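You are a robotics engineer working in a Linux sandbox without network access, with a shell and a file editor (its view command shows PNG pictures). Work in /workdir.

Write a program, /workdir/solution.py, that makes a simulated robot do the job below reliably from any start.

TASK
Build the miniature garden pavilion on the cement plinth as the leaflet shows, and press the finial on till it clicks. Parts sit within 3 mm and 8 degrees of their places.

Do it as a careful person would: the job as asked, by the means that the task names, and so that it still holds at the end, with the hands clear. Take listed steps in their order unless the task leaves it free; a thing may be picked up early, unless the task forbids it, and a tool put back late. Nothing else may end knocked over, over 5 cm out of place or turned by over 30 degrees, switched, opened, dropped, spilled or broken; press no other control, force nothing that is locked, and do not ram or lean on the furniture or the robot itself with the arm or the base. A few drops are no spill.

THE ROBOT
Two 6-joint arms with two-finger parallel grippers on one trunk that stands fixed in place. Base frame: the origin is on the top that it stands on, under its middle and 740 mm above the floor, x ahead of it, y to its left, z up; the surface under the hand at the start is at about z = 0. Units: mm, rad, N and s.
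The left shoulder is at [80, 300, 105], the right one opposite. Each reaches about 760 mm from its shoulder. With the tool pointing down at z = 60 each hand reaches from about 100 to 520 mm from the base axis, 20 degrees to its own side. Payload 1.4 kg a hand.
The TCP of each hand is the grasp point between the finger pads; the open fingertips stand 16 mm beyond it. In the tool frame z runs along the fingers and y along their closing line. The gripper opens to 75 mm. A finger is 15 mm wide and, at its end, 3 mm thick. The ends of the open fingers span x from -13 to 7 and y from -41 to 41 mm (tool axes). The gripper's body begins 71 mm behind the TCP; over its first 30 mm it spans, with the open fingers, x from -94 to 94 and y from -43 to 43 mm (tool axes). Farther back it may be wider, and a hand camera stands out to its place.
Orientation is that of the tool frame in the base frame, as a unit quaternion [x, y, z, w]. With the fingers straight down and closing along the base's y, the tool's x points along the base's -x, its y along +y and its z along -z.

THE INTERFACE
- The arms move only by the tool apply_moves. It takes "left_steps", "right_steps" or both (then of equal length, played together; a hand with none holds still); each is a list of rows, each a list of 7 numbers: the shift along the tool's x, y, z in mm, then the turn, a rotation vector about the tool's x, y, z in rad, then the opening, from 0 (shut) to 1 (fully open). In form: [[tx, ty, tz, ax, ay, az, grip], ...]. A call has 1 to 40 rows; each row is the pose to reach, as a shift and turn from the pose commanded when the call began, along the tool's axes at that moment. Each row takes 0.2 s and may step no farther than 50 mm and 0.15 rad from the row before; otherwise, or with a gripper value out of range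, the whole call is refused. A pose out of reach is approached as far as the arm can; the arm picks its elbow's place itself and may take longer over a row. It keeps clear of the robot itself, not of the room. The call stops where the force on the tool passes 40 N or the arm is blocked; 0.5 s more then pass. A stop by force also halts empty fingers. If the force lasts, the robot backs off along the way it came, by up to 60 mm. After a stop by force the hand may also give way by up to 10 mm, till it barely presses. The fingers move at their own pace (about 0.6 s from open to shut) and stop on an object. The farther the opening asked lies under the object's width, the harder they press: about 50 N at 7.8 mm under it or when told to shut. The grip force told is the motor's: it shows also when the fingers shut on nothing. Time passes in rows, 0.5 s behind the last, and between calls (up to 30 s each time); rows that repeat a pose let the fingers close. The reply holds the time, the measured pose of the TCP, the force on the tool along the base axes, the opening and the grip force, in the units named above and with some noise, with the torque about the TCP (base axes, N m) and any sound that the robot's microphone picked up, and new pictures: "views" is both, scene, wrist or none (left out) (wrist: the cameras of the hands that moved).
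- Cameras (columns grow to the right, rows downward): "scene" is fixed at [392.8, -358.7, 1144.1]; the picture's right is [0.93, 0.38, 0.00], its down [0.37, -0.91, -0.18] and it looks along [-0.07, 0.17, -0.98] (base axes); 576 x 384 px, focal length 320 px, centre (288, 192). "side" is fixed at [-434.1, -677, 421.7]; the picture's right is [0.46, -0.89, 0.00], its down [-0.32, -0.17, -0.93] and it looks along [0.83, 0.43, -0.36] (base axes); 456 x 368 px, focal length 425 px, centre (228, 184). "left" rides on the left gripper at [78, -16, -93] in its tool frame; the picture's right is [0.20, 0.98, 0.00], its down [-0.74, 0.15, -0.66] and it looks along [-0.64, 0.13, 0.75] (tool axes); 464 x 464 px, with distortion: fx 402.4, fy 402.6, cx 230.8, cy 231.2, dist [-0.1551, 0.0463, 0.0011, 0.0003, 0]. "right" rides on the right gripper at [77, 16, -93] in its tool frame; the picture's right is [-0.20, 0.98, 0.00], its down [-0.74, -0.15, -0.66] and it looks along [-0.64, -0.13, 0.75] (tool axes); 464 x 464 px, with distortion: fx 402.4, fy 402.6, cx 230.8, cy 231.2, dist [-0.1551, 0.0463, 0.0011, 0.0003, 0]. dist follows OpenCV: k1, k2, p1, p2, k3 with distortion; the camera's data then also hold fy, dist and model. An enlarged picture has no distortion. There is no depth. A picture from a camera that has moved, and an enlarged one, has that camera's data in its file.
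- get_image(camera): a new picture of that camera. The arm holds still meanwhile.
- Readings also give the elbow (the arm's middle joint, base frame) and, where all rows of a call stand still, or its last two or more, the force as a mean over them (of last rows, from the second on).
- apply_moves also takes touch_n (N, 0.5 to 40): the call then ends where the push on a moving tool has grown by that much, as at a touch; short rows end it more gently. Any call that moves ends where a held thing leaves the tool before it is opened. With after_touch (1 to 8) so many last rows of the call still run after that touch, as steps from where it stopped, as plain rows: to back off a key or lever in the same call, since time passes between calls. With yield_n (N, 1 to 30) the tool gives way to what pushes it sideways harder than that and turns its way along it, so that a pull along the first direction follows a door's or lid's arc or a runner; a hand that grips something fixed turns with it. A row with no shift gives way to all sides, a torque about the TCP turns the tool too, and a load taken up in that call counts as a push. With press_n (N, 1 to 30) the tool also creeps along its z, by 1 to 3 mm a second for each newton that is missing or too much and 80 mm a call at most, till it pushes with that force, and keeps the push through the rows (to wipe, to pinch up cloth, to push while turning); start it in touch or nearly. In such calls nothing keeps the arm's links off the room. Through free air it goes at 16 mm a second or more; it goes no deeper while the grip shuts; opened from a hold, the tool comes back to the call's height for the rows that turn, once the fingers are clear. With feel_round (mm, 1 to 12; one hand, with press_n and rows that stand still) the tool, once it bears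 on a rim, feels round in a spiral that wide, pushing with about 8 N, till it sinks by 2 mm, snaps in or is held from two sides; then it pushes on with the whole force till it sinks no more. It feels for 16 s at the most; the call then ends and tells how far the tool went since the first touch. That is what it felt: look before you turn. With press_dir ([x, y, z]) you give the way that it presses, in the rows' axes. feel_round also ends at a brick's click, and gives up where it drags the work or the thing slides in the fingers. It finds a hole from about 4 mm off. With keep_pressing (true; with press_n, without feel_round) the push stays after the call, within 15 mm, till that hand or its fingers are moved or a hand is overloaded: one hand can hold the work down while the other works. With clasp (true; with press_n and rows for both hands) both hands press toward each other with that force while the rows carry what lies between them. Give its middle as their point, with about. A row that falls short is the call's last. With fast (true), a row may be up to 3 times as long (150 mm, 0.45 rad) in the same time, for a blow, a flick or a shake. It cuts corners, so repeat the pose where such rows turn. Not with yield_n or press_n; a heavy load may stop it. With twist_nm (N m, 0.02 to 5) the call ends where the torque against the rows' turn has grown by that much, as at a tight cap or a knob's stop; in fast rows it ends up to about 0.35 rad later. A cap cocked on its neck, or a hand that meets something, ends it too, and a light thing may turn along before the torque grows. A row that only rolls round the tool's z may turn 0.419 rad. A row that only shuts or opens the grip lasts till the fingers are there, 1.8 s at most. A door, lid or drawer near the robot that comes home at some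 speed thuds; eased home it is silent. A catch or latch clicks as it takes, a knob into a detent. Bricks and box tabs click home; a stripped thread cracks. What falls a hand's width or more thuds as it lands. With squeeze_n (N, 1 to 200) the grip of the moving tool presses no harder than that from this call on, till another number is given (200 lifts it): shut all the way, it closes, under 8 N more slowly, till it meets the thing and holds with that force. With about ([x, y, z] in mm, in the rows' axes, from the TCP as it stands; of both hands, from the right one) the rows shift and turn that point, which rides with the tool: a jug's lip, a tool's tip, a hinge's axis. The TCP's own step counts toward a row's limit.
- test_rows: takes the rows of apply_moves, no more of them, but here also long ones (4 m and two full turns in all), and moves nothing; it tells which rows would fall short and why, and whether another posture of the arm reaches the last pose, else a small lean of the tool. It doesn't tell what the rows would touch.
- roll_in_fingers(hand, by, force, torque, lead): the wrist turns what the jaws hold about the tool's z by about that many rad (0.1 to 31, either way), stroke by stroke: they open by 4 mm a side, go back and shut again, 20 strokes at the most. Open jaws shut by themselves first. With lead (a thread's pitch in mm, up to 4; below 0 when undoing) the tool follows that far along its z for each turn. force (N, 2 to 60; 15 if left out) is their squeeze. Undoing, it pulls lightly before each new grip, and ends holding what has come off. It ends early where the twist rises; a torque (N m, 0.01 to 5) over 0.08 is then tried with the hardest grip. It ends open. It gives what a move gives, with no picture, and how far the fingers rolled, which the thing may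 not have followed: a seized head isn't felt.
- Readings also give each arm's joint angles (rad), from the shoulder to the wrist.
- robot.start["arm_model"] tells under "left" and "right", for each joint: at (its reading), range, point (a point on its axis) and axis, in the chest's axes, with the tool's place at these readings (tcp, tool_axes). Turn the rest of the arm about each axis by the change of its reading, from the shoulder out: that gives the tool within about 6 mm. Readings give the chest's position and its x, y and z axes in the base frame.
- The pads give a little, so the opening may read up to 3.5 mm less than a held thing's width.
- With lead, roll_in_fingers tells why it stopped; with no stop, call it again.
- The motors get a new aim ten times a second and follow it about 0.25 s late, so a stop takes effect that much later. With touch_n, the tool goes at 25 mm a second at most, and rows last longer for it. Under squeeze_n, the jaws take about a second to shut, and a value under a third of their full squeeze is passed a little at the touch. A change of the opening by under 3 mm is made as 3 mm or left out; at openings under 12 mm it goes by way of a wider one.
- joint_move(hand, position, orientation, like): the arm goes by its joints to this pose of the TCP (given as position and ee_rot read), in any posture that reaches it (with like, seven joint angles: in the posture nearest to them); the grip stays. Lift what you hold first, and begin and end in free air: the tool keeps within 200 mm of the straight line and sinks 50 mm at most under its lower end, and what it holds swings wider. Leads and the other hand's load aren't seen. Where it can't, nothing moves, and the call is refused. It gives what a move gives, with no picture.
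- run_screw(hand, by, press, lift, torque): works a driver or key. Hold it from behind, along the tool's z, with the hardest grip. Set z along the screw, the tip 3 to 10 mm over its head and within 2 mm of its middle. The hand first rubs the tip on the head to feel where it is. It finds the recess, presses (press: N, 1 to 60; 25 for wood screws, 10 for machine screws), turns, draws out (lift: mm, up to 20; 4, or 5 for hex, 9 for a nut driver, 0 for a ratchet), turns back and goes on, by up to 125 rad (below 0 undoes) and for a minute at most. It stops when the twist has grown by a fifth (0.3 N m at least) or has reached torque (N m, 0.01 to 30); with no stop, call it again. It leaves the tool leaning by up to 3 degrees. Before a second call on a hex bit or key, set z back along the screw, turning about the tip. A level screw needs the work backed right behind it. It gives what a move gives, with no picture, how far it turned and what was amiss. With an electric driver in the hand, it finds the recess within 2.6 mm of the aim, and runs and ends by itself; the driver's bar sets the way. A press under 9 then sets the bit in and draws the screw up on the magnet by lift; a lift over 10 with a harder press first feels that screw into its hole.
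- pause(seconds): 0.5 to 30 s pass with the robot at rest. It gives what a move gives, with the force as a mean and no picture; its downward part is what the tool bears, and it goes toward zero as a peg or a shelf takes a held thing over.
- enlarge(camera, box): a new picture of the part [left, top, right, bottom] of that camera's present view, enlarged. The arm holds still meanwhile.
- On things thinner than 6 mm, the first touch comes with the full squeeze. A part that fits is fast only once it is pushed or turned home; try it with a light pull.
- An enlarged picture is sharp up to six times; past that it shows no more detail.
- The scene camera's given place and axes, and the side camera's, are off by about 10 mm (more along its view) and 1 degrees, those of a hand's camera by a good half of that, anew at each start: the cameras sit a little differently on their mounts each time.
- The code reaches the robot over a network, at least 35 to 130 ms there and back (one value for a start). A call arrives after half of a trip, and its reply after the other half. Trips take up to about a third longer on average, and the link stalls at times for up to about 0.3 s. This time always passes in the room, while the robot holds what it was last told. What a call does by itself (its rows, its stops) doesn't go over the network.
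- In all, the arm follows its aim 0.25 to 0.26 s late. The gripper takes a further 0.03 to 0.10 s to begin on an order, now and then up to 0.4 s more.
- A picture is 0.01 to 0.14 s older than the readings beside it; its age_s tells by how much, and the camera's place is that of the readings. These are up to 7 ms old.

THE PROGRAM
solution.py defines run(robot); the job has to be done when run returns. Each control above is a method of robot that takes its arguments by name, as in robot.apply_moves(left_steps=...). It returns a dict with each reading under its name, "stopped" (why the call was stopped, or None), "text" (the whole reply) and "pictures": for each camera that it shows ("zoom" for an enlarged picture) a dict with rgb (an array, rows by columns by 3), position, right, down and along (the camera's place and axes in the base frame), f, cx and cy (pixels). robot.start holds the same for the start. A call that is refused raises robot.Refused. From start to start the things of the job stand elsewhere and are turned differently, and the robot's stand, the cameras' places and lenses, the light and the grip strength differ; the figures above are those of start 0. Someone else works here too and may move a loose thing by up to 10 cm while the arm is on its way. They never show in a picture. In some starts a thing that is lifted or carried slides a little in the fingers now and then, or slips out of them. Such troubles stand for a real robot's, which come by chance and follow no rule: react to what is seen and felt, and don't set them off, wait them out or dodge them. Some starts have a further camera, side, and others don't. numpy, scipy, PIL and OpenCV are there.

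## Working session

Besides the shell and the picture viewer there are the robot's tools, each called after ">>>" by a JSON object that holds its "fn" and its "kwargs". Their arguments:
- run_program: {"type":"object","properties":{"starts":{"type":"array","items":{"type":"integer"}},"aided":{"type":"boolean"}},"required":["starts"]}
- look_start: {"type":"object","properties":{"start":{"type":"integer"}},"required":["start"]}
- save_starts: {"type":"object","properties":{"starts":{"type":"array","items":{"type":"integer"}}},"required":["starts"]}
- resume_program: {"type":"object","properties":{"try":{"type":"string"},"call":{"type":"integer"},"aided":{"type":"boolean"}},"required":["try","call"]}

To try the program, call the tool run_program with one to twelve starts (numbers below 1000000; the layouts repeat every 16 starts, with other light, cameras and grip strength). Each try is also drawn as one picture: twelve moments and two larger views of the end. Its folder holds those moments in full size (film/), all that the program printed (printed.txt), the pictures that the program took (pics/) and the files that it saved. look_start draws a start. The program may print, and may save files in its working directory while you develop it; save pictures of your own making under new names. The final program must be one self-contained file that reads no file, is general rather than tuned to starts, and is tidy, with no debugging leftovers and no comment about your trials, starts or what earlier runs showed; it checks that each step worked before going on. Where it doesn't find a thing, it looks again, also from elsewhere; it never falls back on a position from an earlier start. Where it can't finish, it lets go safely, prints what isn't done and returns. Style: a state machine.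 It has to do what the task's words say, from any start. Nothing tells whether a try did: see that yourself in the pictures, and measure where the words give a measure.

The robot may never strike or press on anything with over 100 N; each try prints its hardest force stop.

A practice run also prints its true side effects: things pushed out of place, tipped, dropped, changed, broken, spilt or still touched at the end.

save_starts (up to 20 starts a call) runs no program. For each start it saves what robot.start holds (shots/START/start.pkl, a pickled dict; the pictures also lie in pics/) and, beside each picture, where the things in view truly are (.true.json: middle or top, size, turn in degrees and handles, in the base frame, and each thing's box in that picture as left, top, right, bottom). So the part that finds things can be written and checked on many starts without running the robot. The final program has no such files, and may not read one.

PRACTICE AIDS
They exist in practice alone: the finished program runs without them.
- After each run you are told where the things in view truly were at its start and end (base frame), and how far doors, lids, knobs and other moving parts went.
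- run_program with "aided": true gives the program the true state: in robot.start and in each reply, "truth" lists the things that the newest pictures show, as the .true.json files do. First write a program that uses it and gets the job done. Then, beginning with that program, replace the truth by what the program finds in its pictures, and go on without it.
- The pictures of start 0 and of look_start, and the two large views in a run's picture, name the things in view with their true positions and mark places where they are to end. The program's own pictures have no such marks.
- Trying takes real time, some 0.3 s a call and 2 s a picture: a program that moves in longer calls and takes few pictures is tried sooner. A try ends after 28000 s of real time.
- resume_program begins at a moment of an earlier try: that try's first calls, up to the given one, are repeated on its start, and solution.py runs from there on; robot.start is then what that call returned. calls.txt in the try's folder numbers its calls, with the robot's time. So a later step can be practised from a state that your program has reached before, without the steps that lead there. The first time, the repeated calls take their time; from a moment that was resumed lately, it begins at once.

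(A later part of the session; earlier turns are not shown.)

>>> {"fn": "run_program", "kwargs": {"starts": [48,54,55,56,57,62]}}

```text
start 48: the program ran to its end; ended at 1582 s after 1084 calls; force stops 0; side effects: none; picture: runs/030_start48/film.png
truly, at the start (base frame, mm): cement plinth middle [510.0, -194.0, 15.0], turned -82.0 degrees; step block middle [376.0, -632.0, 10.0], turned 25.0 degrees; miniature table middle [354.0, -449.0, 19.0], turned 28.0 degrees; drum stool middle [397.0, -544.0, 13.0], turned -108.0 degrees; drum stool middle [521.0, -589.0, 13.0], turned 21.0 degrees; grooved post middle [255.0, 179.0, 56.0], turned -117.0 degrees; grooved post middle [227.0, 126.0, 56.0], turned -117.0 degrees; grooved post middle [200.0, 73.0, 56.0], turned -117.0 degrees; grooved post middle [172.0, 19.0, 56.0], turned -117.0 degrees; low railing middle [283.0, 125.0, 22.0], turned -117.0 degrees; low railing middle [232.0, 27.0, 22.0], turned -117.0 degrees; lattice screen middle [295.0, 57.0, 41.0], turned -117.0 degrees; beam frame middle [262.0, -192.0, 6.0], turned 44.0 degrees; large roof middle [589.0, -449.0, 32.0], turned -143.0 degrees; small roof middle [125.0, -453.0, 25.0], turned 103.0 degrees; finial middle [319.0, -377.0, 7.0], turned -143.0 degrees
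truly, at the end (base frame, mm): cement plinth middle [477.0, -197.0, 15.0], turned -103.0 degrees; step block middle [407.0, -180.0, 17.0], turned -103.0 degrees; miniature table middle [496.0, -201.0, 37.0], turned 39.0 degrees; drum stool middle [472.0, -225.0, 31.0], turned -105.0 degrees; drum stool middle [484.0, -169.0, 31.0], turned 16.0 degrees; grooved post middle [432.0, -237.0, 68.0], turned 167.0 degrees; grooved post middle [529.0, -260.0, 68.0], turned 167.0 degrees; grooved post middle [454.0, -140.0, 68.0], turned 167.0 degrees; grooved post middle [552.0, -162.0, 68.0], turned 167.0 degrees; low railing middle [480.0, -248.0, 46.0], turned 167.0 degrees; low railing middle [503.0, -151.0, 46.0], turned 167.0 degrees; lattice screen middle [540.0, -211.0, 65.0], turned -103.0 degrees; beam frame middle [492.0, -199.0, 116.0], turned -13.0 degrees; large roof middle [493.0, -200.0, 146.0], turned 167.0 degrees; small roof middle [493.0, -199.0, 196.0], turned -103.0 degrees; finial middle [493.0, -199.0, 225.0], turned 170.0 degrees
The step block is in its place.
The drum stool is in its place.
The miniature table is in its place.
The drum stool is in its place.
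The grooved post is in its place.
The grooved post is in its place.
The grooved post is in its place.
The grooved post is in its place.
The lattice screen is in its place.
The low railing is in its place.
The low railing is in its place.
The beam frame is in its place.
pick: the large roof is not where it was
The large roof is in its place.
The small roof is in its place.
The finial is in its place.
The pavilion is built, and the finial has clicked on.

start 54: the program ran to its end; ended at 1545 s after 1085 calls; force stops 0; side effects: none; picture: runs/030_start54/film.png
truly, at the start (base frame, mm): cement plinth middle [309.0, -80.0, 15.0], turned -5.0 degrees; step block middle [544.0, -131.0, 10.0], turned 65.0 degrees; miniature table middle [337.0, -460.0, 19.0], turned 96.0 degrees; drum stool middle [456.0, -112.0, 13.0], turned 112.0 degrees; drum stool middle [369.0, -560.0, 13.0], turned 109.0 degrees; grooved post middle [222.0, 251.0, 56.0], turned -87.0 degrees; grooved post middle [226.0, 191.0, 56.0], turned -87.0 degrees; grooved post middle [229.0, 131.0, 56.0], turned -87.0 degrees; grooved post middle [232.0, 72.0, 56.0], turned -87.0 degrees; low railing middle [274.0, 219.0, 22.0], turned -87.0 degrees; low railing middle [280.0, 109.0, 22.0], turned -87.0 degrees; lattice screen middle [319.0, 166.0, 41.0], turned -87.0 degrees; beam frame middle [439.0, 123.0, 6.0], turned -166.0 degrees; large roof middle [391.0, -327.0, 32.0], turned -101.0 degrees; small roof middle [143.0, -430.0, 25.0], turned -110.0 degrees; finial middle [531.0, -416.0, 7.0], turned 61.0 degrees
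truly, at the end (base frame, mm): cement plinth middle [309.0, -80.0, 15.0], turned -5.0 degrees; step block middle [302.0, -152.0, 17.0], turned -5.0 degrees; drum stool middle [337.0, -82.0, 31.0], turned 145.0 degrees; drum stool middle [280.0, -76.0, 31.0], turned -111.0 degrees; grooved post middle [356.0, -119.0, 68.0], turned 175.0 degrees; grooved post middle [256.0, -110.0, 68.0], turned 175.0 degrees; grooved post middle [265.0, -11.0, 68.0], turned -5.0 degrees; grooved post middle [364.0, -19.0, 68.0], turned -5.0 degrees; low railing middle [260.0, -60.0, 46.0], turned -95.0 degrees; low railing middle [360.0, -69.0, 46.0], turned -95.0 degrees; lattice screen middle [315.0, -15.0, 65.0], turned -5.0 degrees; beam frame middle [311.0, -65.0, 116.0], turned 175.0 degrees; large roof middle [311.0, -64.0, 146.0], turned -5.0 degrees; small roof middle [312.0, -64.0, 196.0], turned -5.0 degrees; finial middle [312.0, -64.0, 225.0], turned -114.0 degrees
The step block is in its place.
The drum stool is in its place.
The drum stool is in its place.
The miniature table is in its place.
The grooved post is in its place.
The grooved post is in its place.
The grooved post is in its place.
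The grooved post is in its place.
The lattice screen is in its place.
The low railing is in its place.
The low railing is in its place.
The beam frame is in its place.
The large roof is in its place.
The small roof is in its place.
The finial is in its place.
The pavilion is built, and the finial has clicked on.

start 55: the program ran to its end; ended at 2195 s after 1517 calls; force stops 0; side effects: none; picture: runs/030_start55/film.png
truly, at the start (base frame, mm): cement plinth middle [411.0, -75.0, 15.0], turned -96.0 degrees; step block middle [205.0, 16.0, 10.0], turned -164.0 degrees; miniature table middle [162.0, -341.0, 19.0], turned 64.0 degrees; drum stool middle [325.0, -233.0, 13.0], turned 107.0 degrees; drum stool middle [439.0, -465.0, 13.0], turned 80.0 degrees; grooved post middle [200.0, 276.0, 56.0], turned -92.0 degrees; grooved post middle [198.0, 216.0, 56.0], turned -92.0 degrees; grooved post middle [196.0, 156.0, 56.0], turned -92.0 degrees; grooved post middle [194.0, 96.0, 56.0], turned -92.0 degrees; low railing middle [249.0, 240.0, 22.0], turned -92.0 degrees; low railing middle [245.0, 130.0, 22.0], turned -92.0 degrees; lattice screen middle [289.0, 183.0, 41.0], turned -92.0 degrees; beam frame middle [425.0, 212.0, 6.0], turned 122.0 degrees; large roof middle [372.0, -346.0, 32.0], turned -96.0 degrees; small roof middle [313.0, -522.0, 25.0], turned -118.0 degrees; finial middle [550.0, -195.0, 7.0], turned -75.0 degrees
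truly, at the end (base frame, mm): cement plinth middle [411.0, -74.0, 15.0], turned -96.0 degrees; step block middle [339.0, -67.0, 17.0], turned -96.0 degrees; miniature table middle [429.0, -77.0, 37.0], turned -101.0 degrees; drum stool middle [414.0, -46.0, 31.0], turned 55.0 degrees; drum stool middle [408.0, -104.0, 31.0], turned -66.0 degrees; grooved post middle [381.0, -21.0, 68.0], turned -96.0 degrees; grooved post middle [470.0, -131.0, 68.0], turned 174.0 degrees; grooved post middle [480.0, -31.0, 68.0], turned 174.0 degrees; low railing middle [420.0, -125.0, 46.0], turned 174.0 degrees; low railing middle [431.0, -26.0, 46.0], turned 174.0 degrees; lattice screen middle [475.0, -81.0, 65.0], turned -96.0 degrees; beam frame middle [426.0, -75.0, 116.0], turned 84.0 degrees; large roof middle [425.0, -76.0, 146.0], turned -96.0 degrees; small roof middle [425.0, -75.0, 196.0], turned -96.0 degrees; finial middle [425.0, -75.0, 225.0], turned 155.0 degrees
The step block is in its place.
The drum stool is in its place.
The drum stool is in its place.
reach: the fingers do not come to the miniature table
The miniature table is in its place.
The grooved post is in its place.
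The grooved post is in its place.
The grooved post is in its place.
The grooved post is in its place.
The lattice screen is in its place.
The low railing is in its place.
The low railing is in its place.
The beam frame is in its place.
The large roof is in its place.
The small roof is in its place.
The finial is in its place.
The pavilion is built, and the finial has clicked on.

start 56: the program ran to its end; ended at 1590 s after 1080 calls; force stops 0; side effects: none; picture: runs/030_start56/film.png
truly, at the start (base frame, mm): cement plinth middle [402.0, -193.0, 15.0], turned -175.0 degrees; step block middle [222.0, -165.0, 10.0], turned 115.0 degrees; miniature table middle [194.0, -375.0, 19.0], turned 17.0 degrees; drum stool middle [105.0, -503.0, 13.0], turned -144.0 degrees; drum stool middle [218.0, -551.0, 13.0], turned 16.0 degrees; grooved post middle [230.0, 162.0, 56.0], turned -95.0 degrees; grooved post middle [225.0, 102.0, 56.0], turned -95.0 degrees; grooved post middle [220.0, 43.0, 56.0], turned -95.0 degrees; grooved post middle [216.0, -17.0, 56.0], turned -95.0 degrees; low railing middle [277.0, 123.0, 22.0], turned -95.0 degrees; low railing middle [268.0, 14.0, 22.0], turned -95.0 degrees; lattice screen middle [314.0, 65.0, 41.0], turned -95.0 degrees; beam frame middle [450.0, 113.0, 6.0], turned 153.0 degrees; large roof middle [604.0, -370.0, 32.0], turned 73.0 degrees; small roof middle [342.0, -549.0, 25.0], turned -36.0 degrees; finial middle [449.0, -332.0, 7.0], turned 75.0 degrees
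truly, at the end (base frame, mm): cement plinth middle [402.0, -193.0, 15.0], turned -175.0 degrees; step block middle [397.0, -122.0, 17.0], turned -175.0 degrees; miniature table middle [403.0, -212.0, 37.0], turned 26.0 degrees; drum stool middle [431.0, -191.0, 31.0], turned -13.0 degrees; grooved post middle [358.0, -262.0, 68.0], turned -175.0 degrees; grooved post middle [350.0, -162.0, 68.0], turned -175.0 degrees; grooved post middle [458.0, -254.0, 68.0], turned -175.0 degrees; grooved post middle [449.0, -154.0, 68.0], turned -175.0 degrees; low railing middle [354.0, -212.0, 46.0], turned -85.0 degrees; low railing middle [453.0, -204.0, 46.0], turned -85.0 degrees; lattice screen middle [408.0, -258.0, 65.0], turned -175.0 degrees; beam frame middle [404.0, -208.0, 116.0], turned 95.0 degrees; large roof middle [405.0, -208.0, 146.0], turned 95.0 degrees; small roof middle [405.0, -207.0, 196.0], turned 5.0 degrees; finial middle [405.0, -207.0, 225.0], turned 171.0 degrees
pick: the step block is not where it was
pick: the step block is not where it was
The step block is in its place.
The drum stool is in its place.
The drum stool is in its place.
The miniature table is in its place.
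The grooved post is in its place.
The grooved post is in its place.
The grooved post is in its place.
The grooved post is in its place.
The lattice screen is in its place.
The low railing is in its place.
The low railing is in its place.
The beam frame is in its place.
The large roof is in its place.
The small roof is in its place.
The finial is in its place.
The pavilion is built, and the finial has clicked on.

start 57: the program ran to its end; ended at 1225 s after 839 calls; force stops 0; side effects: none; picture: runs/030_start57/film.png
truly, at the start (base frame, mm): cement plinth middle [416.0, -223.0, 15.0], turned 85.0 degrees; step block middle [231.0, -293.0, 10.0], turned 1.0 degrees; miniature table middle [244.0, -209.0, 19.0], turned 102.0 degrees; drum stool middle [499.0, -475.0, 13.0], turned 4.0 degrees; drum stool middle [507.0, -550.0, 13.0], turned -53.0 degrees; grooved post middle [109.0, 77.0, 56.0], turned -58.0 degrees; grooved post middle [141.0, 26.0, 56.0], turned -58.0 degrees; grooved post middle [172.0, -25.0, 56.0], turned -58.0 degrees; grooved post middle [204.0, -76.0, 56.0], turned -58.0 degrees; low railing middle [170.0, 73.0, 22.0], turned -58.0 degrees; low railing middle [228.0, -20.0, 22.0], turned -58.0 degrees; lattice screen middle [234.0, 49.0, 41.0], turned -58.0 degrees; beam frame middle [424.0, -24.0, 6.0], turned -73.0 degrees; large roof middle [341.0, -474.0, 32.0], turned -16.0 degrees; small roof middle [177.0, -534.0, 25.0], turned 76.0 degrees; finial middle [613.0, -528.0, 7.0], turned -117.0 degrees
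truly, at the end (base frame, mm): cement plinth middle [416.0, -223.0, 15.0], turned 85.0 degrees; step block middle [488.0, -230.0, 17.0], turned 85.0 degrees; miniature table middle [396.0, -222.0, 37.0], turned 92.0 degrees; drum stool middle [417.0, -194.0, 31.0], turned 25.0 degrees; drum stool middle [412.0, -252.0, 31.0], turned -64.0 degrees; grooved post middle [356.0, -167.0, 68.0], turned 175.0 degrees; grooved post middle [447.0, -276.0, 68.0], turned 175.0 degrees; grooved post middle [347.0, -267.0, 68.0], turned -95.0 degrees; grooved post middle [456.0, -176.0, 68.0], turned -95.0 degrees; low railing middle [396.0, -271.0, 46.0], turned 174.0 degrees; low railing middle [405.0, -172.0, 46.0], turned 175.0 degrees; lattice screen middle [351.0, -217.0, 65.0], turned -95.0 degrees; beam frame middle [401.0, -221.0, 116.0], turned -95.0 degrees; large roof middle [401.0, -221.0, 146.0], turned -5.0 degrees; small roof middle [402.0, -221.0, 196.0], turned 175.0 degrees; finial middle [402.0, -221.0, 225.0], turned 166.0 degrees
The step block is in its place.
The drum stool is in its place.
The miniature table is in its place.
The drum stool is in its place.
The grooved post is in its place.
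The grooved post is in its place.
The grooved post is in its place.
The grooved post is in its place.
The lattice screen is in its place.
The low railing is in its place.
The low railing is in its place.
The beam frame is in its place.
The large roof is in its place.
The small roof is in its place.
The finial is in its place.
The pavilion is built, and the finial has clicked on.

start 62: the program ran to its end; ended at 998 s after 555 calls; force stops 0; side effects: none; picture: runs/030_start62/film.png
truly, at the start (base frame, mm): cement plinth middle [469.0, -163.0, 15.0], turned 6.0 degrees; step block middle [303.0, -31.0, 10.0], turned -43.0 degrees; miniature table middle [312.0, -281.0, 19.0], turned 58.0 degrees; drum stool middle [230.0, -381.0, 13.0], turned 0.0 degrees; grooved post middle [141.0, 237.0, 56.0], turned -83.0 degrees; grooved post middle [149.0, 178.0, 56.0], turned -83.0 degrees; grooved post middle [156.0, 118.0, 56.0], turned -83.0 degrees; grooved post middle [163.0, 59.0, 56.0], turned -83.0 degrees; low railing middle [195.0, 209.0, 22.0], turned -83.0 degrees; low railing middle [209.0, 99.0, 22.0], turned -83.0 degrees; lattice screen middle [244.0, 159.0, 41.0], turned -83.0 degrees; beam frame middle [414.0, 139.0, 6.0], turned 70.0 degrees; large roof middle [562.0, -413.0, 32.0], turned -51.0 degrees; small roof middle [252.0, -134.0, 25.0], turned 5.0 degrees; leaflet middle [625.0, 294.0, 133.0], turned -93.0 degrees; parts holder middle [197.0, 153.0, 9.0], turned -83.0 degrees
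truly, at the end (base frame, mm): cement plinth middle [478.0, -166.0, 15.0], turned -13.0 degrees; step block middle [462.0, -236.0, 17.0], turned -13.0 degrees; miniature table middle [483.0, -147.0, 37.0], turned 55.0 degrees; drum stool middle [450.0, -158.0, 31.0], turned 66.0 degrees; grooved post middle [141.0, 238.0, 56.0], turned -84.0 degrees; grooved post middle [519.0, -211.0, 68.0], turned 166.0 degrees; grooved post middle [444.0, -91.0, 68.0], turned -104.0 degrees; grooved post middle [542.0, -114.0, 68.0], turned 167.0 degrees; low railing middle [195.0, 209.0, 22.0], turned -83.0 degrees; low railing middle [208.0, 100.0, 22.0], turned -83.0 degrees; lattice screen middle [243.0, 160.0, 41.0], turned -83.0 degrees; beam frame middle [414.0, 139.0, 6.0], turned 70.0 degrees; large roof middle [562.0, -413.0, 32.0], turned -51.0 degrees; small roof middle [323.0, -128.0, 25.0], turned 5.0 degrees; finial middle [320.0, -505.0, 7.0], turned 40.0 degrees; parts holder middle [197.0, 154.0, 9.0], turned -83.0 degrees
The step block is in its place.
The drum stool is in its place.
The drum stool is in its place.
The miniature table is in its place.
The grooved post is in its place.
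The grooved post is in its place.
calibrate: there is no free way for the left arm
The grooved post is in its place.
reach: the fingers do not come to the grooved post
recover: row 1 steps farther than a row can; nothing moved
survey: there is no free way for the left arm
survey: there is no free way for the left arm
survey: there is no free way for the left arm
survey: there is no free way for the left arm
survey: there is no free way for the left arm
survey: there is no free way for the left arm
survey: there is no free way for the left arm
survey: there is no free way for the left arm
survey: there is no free way for the left arm
survey: there is no free way for the left arm
put_away: there is no free way for the left arm
put_away: there is no free way for the left arm
put_away: there is no free way for the left arm
put_away: there is no free way for the left arm
put_away: there is no free way for the left arm
put_away: there is no free way for the left arm
Not put in place: grooved post, lattice screen, low railing, low railing, beam frame, large roof, small roof, finial
```

```bash
cd /workdir; cp -r src old/src_030; f=runs/030_start62/dev.txt; grep -n "errand\|calibrate\|recover" $f | sed 's/  */ /g' | cut -c1-120 | sed -n 8,24p; n=$(grep -n "errand grooved" $f | tail -1 | cut -d: -f1); tail -n +$n $f | sed 's/  */ /g' | cut -c1-330 | grep -v "picture moved" | head -48
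```

```text
480: 453 [calibrate] t=555 call=366
493: 468 >> calibrate: there is no free way for the left arm
494: 468 [recover] t=595 call=377
516: 499 errand grooved post right tilt 50 hold (0.0 0.0 76.0) cost 12.5 drop 0 place (50.0 -50.0 18.0)
572: 562 [calibrate] t=690 call=452
600: 590 errand grooved post left tilt 20 hold (0.0 0.0 58.0) cost 11.6 drop 0.0 place None
636: 617 [recover] t=806 call=501
652: 654 >> recover: row 1 steps farther than a row can; nothing moved
653: 654 [recover] t=882 call=522
676: 705 [recover] t=998 call=554
679: 707 [recover] t=998 call=554
682: 708 [recover] t=998 call=554
685: 710 [recover] t=998 call=554
688: 711 [recover] t=998 call=554
691: 712 [recover] t=998 call=554
694: 715 [recover] t=998 call=554
697: 716 [recover] t=998 call=554
 590 errand grooved post left tilt 20 hold (0.0 0.0 58.0) cost 11.6 drop 0.0 place None
 590 [pick] t=747 call=470
 591 grip 38 37.1
 592 !! apply_moves None {'left hand out of reach, approached as far as the arm can': "row 13 (row 13: the arm would meet the robot's body; short by 6.0 mm and 0.035 rad)"}
 593 v195 parts holder m0.80 n145 s5 (-1.2 -0.8 -1.2 -0.0 0.2 -0.1)
 593 v195 grooved post m0.78 n210 s3 (0.2 -0.0 0.8 -0.4 0.5 -0.1)
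 594 !! apply_moves None {'left hand out of reach, approached as far as the arm can': "row 1 (row 1: the arm would meet the robot's body; short by 6.0 mm and 0.035 rad)"}
 594 v196 parts holder m0.79 n146 s4 (-0.1 -0.6 0.6 0.1 0.0 -0.2)
 594 v196 grooved post m0.77 n217 s1 (0.1 -0.1 0.4 0.1 0.1 -0.1)
 596 !! apply_moves None {'left hand out of reach, approached as far as the arm can': "row 15 (row 15: the arm would meet the robot's body; short by 4.0 mm and 0.052 rad)"}
 596 v197 parts holder m0.85 n145 s3 (0.3 -0.2 1.7 0.2 -0.1 -0.1)
 597 v197 grooved post m0.76 n226 s1 (-0.1 -0.1 -0.1 0.2 -0.1 0.2)
 598 !! apply_moves None {'left hand out of reach, approached as far as the arm can': "row 4 (row 4: the arm would meet the robot's body; short by 3.0 mm and 0.017 rad)"}
 598 runup (-3.80 -11.87 -5.23 4.63 -1.46 1.02) (-0.3 1.9 40.3)
 599 v198 parts holder m0.63 n116 s2 (0.4 -0.9 0.1 -0.1 -0.1 -0.0)
 599 v198 grooved post m0.57 n244 s3 (0.0 -0.6 0.3 0.1 0.0 -0.0)
 601 runup (-3.71 -12.07 -5.18 4.72 -1.53 0.84) (-0.9 1.9 40.3)
 601 v199 parts holder m0.65 n116 s1 (0.2 -0.5 0.1 -0.0 -0.0 -0.0)
 601 v199 grooved post m0.59 n246 s1 (-0.1 -0.3 0.3 0.0 -0.0 -0.0)
 603 runup (-4.04 -11.75 -5.21 4.74 -1.83 0.48) (-0.6 1.7 40.1)
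 604 v200 parts holder m0.64 n114 s0 (0.1 -0.2 0.1 0.0 -0.0 0.0)
 604 v200 grooved post m0.61 n246 s1 (-0.1 -0.3 0.2 0.0 -0.0 -0.0)
 606 runup (-3.41 -12.00 -5.13 4.65 -1.44 0.78) (-0.8 1.6 40.0)
 606 v201 parts holder m0.65 n115 s1 (0.1 -0.4 0.0 -0.0 -0.0 0.0)
 606 v201 grooved post m0.60 n242 s1 (-0.1 -0.3 0.3 0.0 -0.0 -0.0)
 608 runup (-2.82 -11.76 -5.12 4.40 -0.99 0.80) (0.1 1.5 39.8)
 609 v202 parts holder m0.70 n115 s0 (0.1 -0.3 0.1 0.0 -0.0 -0.0)
 609 v202 grooved post m0.64 n243 s0 (-0.1 -0.1 0.1 0.0 -0.0 -0.0)
 611 runup (-2.80 -12.02 -5.33 4.67 -1.26 0.76) (-0.9 1.0 41.0)
 612 v203 parts holder m0.69 n113 s0 (0.1 -0.1 0.1 0.0 -0.0 0.0)
 612 v203 grooved post m0.66 n238 s1 (-0.1 -0.3 0.3 -0.0 -0.0 -0.0)
 614 runup (-2.58 -11.97 -5.19 4.34 -0.78 1.08) (0.2 1.5 40.5)
 615 v204 parts holder m0.72 n115 s0 (0.0 -0.3 0.0 -0.0 -0.0 -0.0)
 615 v204 grooved post m0.65 n243 s0 (-0.1 -0.1 0.1 0.0 -0.0 -0.1)
 617 runup (-2.88 -12.02 -5.11 4.49 -1.10 0.59) (-0.2 1.5 40.0)
 617 >> reach: the fingers do not come to the grooved post
 617 [recover] t=806 call=501
 619 !! apply_moves None {'left hand out of reach, approached as far as the arm can': 'row 12 (row 12: joint 4 at its end (1 is at the shoulder); short by 3.0 mm and 0.017 rad)'}
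 620 !! apply_moves None {'left hand out of reach, approached as far as the arm can': 'row 5 (row 5: joint 4 at its end (1 is at the shoulder); short by 3.0 mm and 0.017 rad)'}
 621 !! apply_moves None {'left hand out of reach, approached as far as the arm can': 'row 8 (row 8: joint 4 at its end (1 is at the shoulder); short by 3.0 mm and 0.017 rad)'}
 630 !! apply_moves None {'left hand out of reach, approached as far as the arm can': 'row 2 (row 2: joint 4 at its end (1 is at the shoulder); short by 3.0 mm and 0.017 rad)'}
 633 !! apply_moves None {'left hand out of reach, approached as far as the arm can': "row 37 (row 37: the arm would meet the robot's body; short by 3.0 mm and 0.035 rad)"}
 634 !! apply_moves None {'left hand out of reach, approached as far as the arm can': "row 5 (row 5: the arm would meet the robot's body; short by 2.0 mm and 0.052 rad)"}
 636 !! apply_moves None {'left hand out of reach, approached as far as the arm can': "row 5 (row 5: the arm would meet the robot's body; short by 2.0 mm and 0.07 rad)"}
 638 !! apply_moves None {'left hand out of reach, approached as far as the arm can': "row 5 (row 5: the arm would meet the robot's body; short by 2.0 mm and 0.07 rad)"}
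 641 !! apply_moves None {'left hand out of reach, approached as far as the arm can': "row 5 (row 5: the arm would meet the robot's body; short by 3.0 mm and 0.07 rad)"}
 642 !! apply_moves None {'left hand out of reach, approached as far as the arm can': "row 19 (row 19: the arm would meet the robot's body; short by 3.0 mm and 0.052 rad)"}
 645 !! apply_moves None {'left hand out of reach, approached as far as the arm can': "row 35 (row 35: the arm would meet the robot's body; short by 3.0 mm and 0.052 rad)"}
```

```bash
cd /workdir; grep -h "out of reach" runs/0{26,27,28,29,30}*/dev.txt | grep -v "robot's body; short by [2-6].0\|joint 4 at its end (1 is at the shoulder); short by 3.0" | cut -c28-330 | head -14; grep -c "out of reach" runs/0{28,29,30}*/dev.txt; sed -n 470,480p runs/030_start62/calls.txt | cut -c1-200; grep -l test_rows dev/*.py old/*/* 2>/dev/null | head; sed -n 480,494p runs/030_start62/dev.txt | cut -c1-200
```

```text
{'right hand out of reach, approached as far as the arm can': 'row 23 (row 23: the arm would meet the other arm; short by 10.0 mm and 0.017 rad)'}
{'left hand out of reach, approached as far as the arm can': 'row 3 (row 3: the arm would meet the other arm; short by 6.0 mm and 0.017 rad)'}
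{'left hand out of reach, approached as far as the arm can': "row 1 (row 1: the arm can't take that pose from this posture; short by 0.0 mm and 0.07 rad)"}
{'right hand out of reach, approached as far as the arm can': "row 1 (row 1: the arm would meet the robot's body; short by 10.0 mm and 0.07 rad)"}
{'right hand out of reach, approached as far as the arm can': "row 1 (row 1: the arm would meet the robot's body; short by 9.0 mm and 0.087 rad)"}
{'left hand out of reach, approached as far as the arm can': "row 7 (row 7: the arm would meet the robot's body; short by 1.0 mm and 0.052 rad)"}
{'left hand out of reach, approached as far as the arm can': "row 1 (row 1: the arm would meet the robot's body; short by 7.0 mm and 0.052 rad)"}
{'left hand out of reach, approached as far as the arm can': 'row 3 (row 3: joint 4 at its end (1 is at the shoulder); short by 6.0 mm and 0.0 rad)'}
{'left hand out of reach, approached as far as the arm can': 'row 7 (row 7: joint 4, 6 at its end (1 is at the shoulder); short by 2.0 mm and 0.052 rad)'}
{'left hand out of reach, approached as far as the arm can': 'row 7 (row 7: joint 4, 6 at its end (1 is at the shoulder); short by 3.0 mm and 0.052 rad)'}
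{'left hand out of reach, approached as far as the arm can': 'row 6 (row 6: joint 4, 6 at its end (1 is at the shoulder); short by 3.0 mm and 0.035 rad)'}
{'left hand out of reach, approached as far as the arm can': 'row 5 (row 5: joint 4, 6 at its end (1 is at the shoulder); short by 2.0 mm and 0.052 rad)'}
{'left hand out of reach, approached as far as the arm can': 'row 6 (row 6: joint 4, 6 at its end (1 is at the shoulder); short by 3.0 mm and 0.07 rad)'}
runs/028_start13/dev.txt:0
runs/028_start42/dev.txt:0
runs/029_start48/dev.txt:0
runs/029_start54/dev.txt:1
runs/029_start55/dev.txt:0
runs/029_start59/dev.txt:0
runs/030_start48/dev.txt:0
runs/030_start54/dev.txt:0
runs/030_start55/dev.txt:4
runs/030_start56/dev.txt:0
runs/030_start57/dev.txt:0
runs/030_start62/dev.txt:39
470 747.4 s enlarge
471 751.2 s apply_moves
472 754.6 s apply_moves
473 755.3 s joint_move
474 755.4 s enlarge
475 756.4 s apply_moves
476 756.5 s enlarge
477 760.3 s apply_moves
478 760.4 s enlarge
479 764.1 s apply_moves
480 765.5 s apply_moves
 453 [calibrate] t=555 call=366
 456   grip 75.0 75.1
 457      picture moved (0.7 1.1 1.6 -0.0 0.0 -0.1)
 458     v157 fingers m0.81 n220 s8 (3.5 -3.5 -2.1 0.1 -0.2 -0.3)
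 458     v157 parts holder m0.85 n170 s4 (2.0 1.5 2.1 0.1 0.2 -0.1)
 458     v157 beam frame m0.73 n45 s0 (0.1 -0.2 0.0 0.0 -0.0 0.0)
 462      picture moved (1.1 -0.0 0.2 0.1 -0.1 -0.0)
 462     v158 fingers m0.87 n221 s1 (-0.0 0.0 0.2 -0.0 -0.0 -0.1)
 462     v158 parts holder m0.86 n157 s5 (-2.1 -0.7 -0.6 -0.3 -0.1 0.3)
 462     v158 beam frame m0.72 n44 s1 (0.5 0.7 0.1 0.0 0.0 0.0)
 467      picture moved (0.8 -0.3 0.1 0.0 0.0 -0.1)
 467     v159 fingers m0.90 n221 s0 (0.0 -0.0 -0.0 -0.0 -0.0 0.0)
 467     v159 parts holder m0.92 n162 s4 (-1.5 -1.5 1.0 -0.0 0.1 0.1)
 468 >> calibrate: there is no free way for the left arm
 468 [recover] t=595 call=377
```

```bash
cd /workdir; ls; wc -l src/*
```

```text
__pycache__
dev
old
pics
resume.txt
runs
shots
solution.py
src
start0
tools
view
   106 src/10_geometry.py
   123 src/20_shape.py
   166 src/25_parts.py
    93 src/30_belief.py
   245 src/35_vision.py
   136 src/40_chain.py
   197 src/45_arm.py
   155 src/50_room.py
   326 src/60_world.py
   121 src/70_plan.py
    96 src/75_pull.py
   530 src/80_job.py
  2294 total
```

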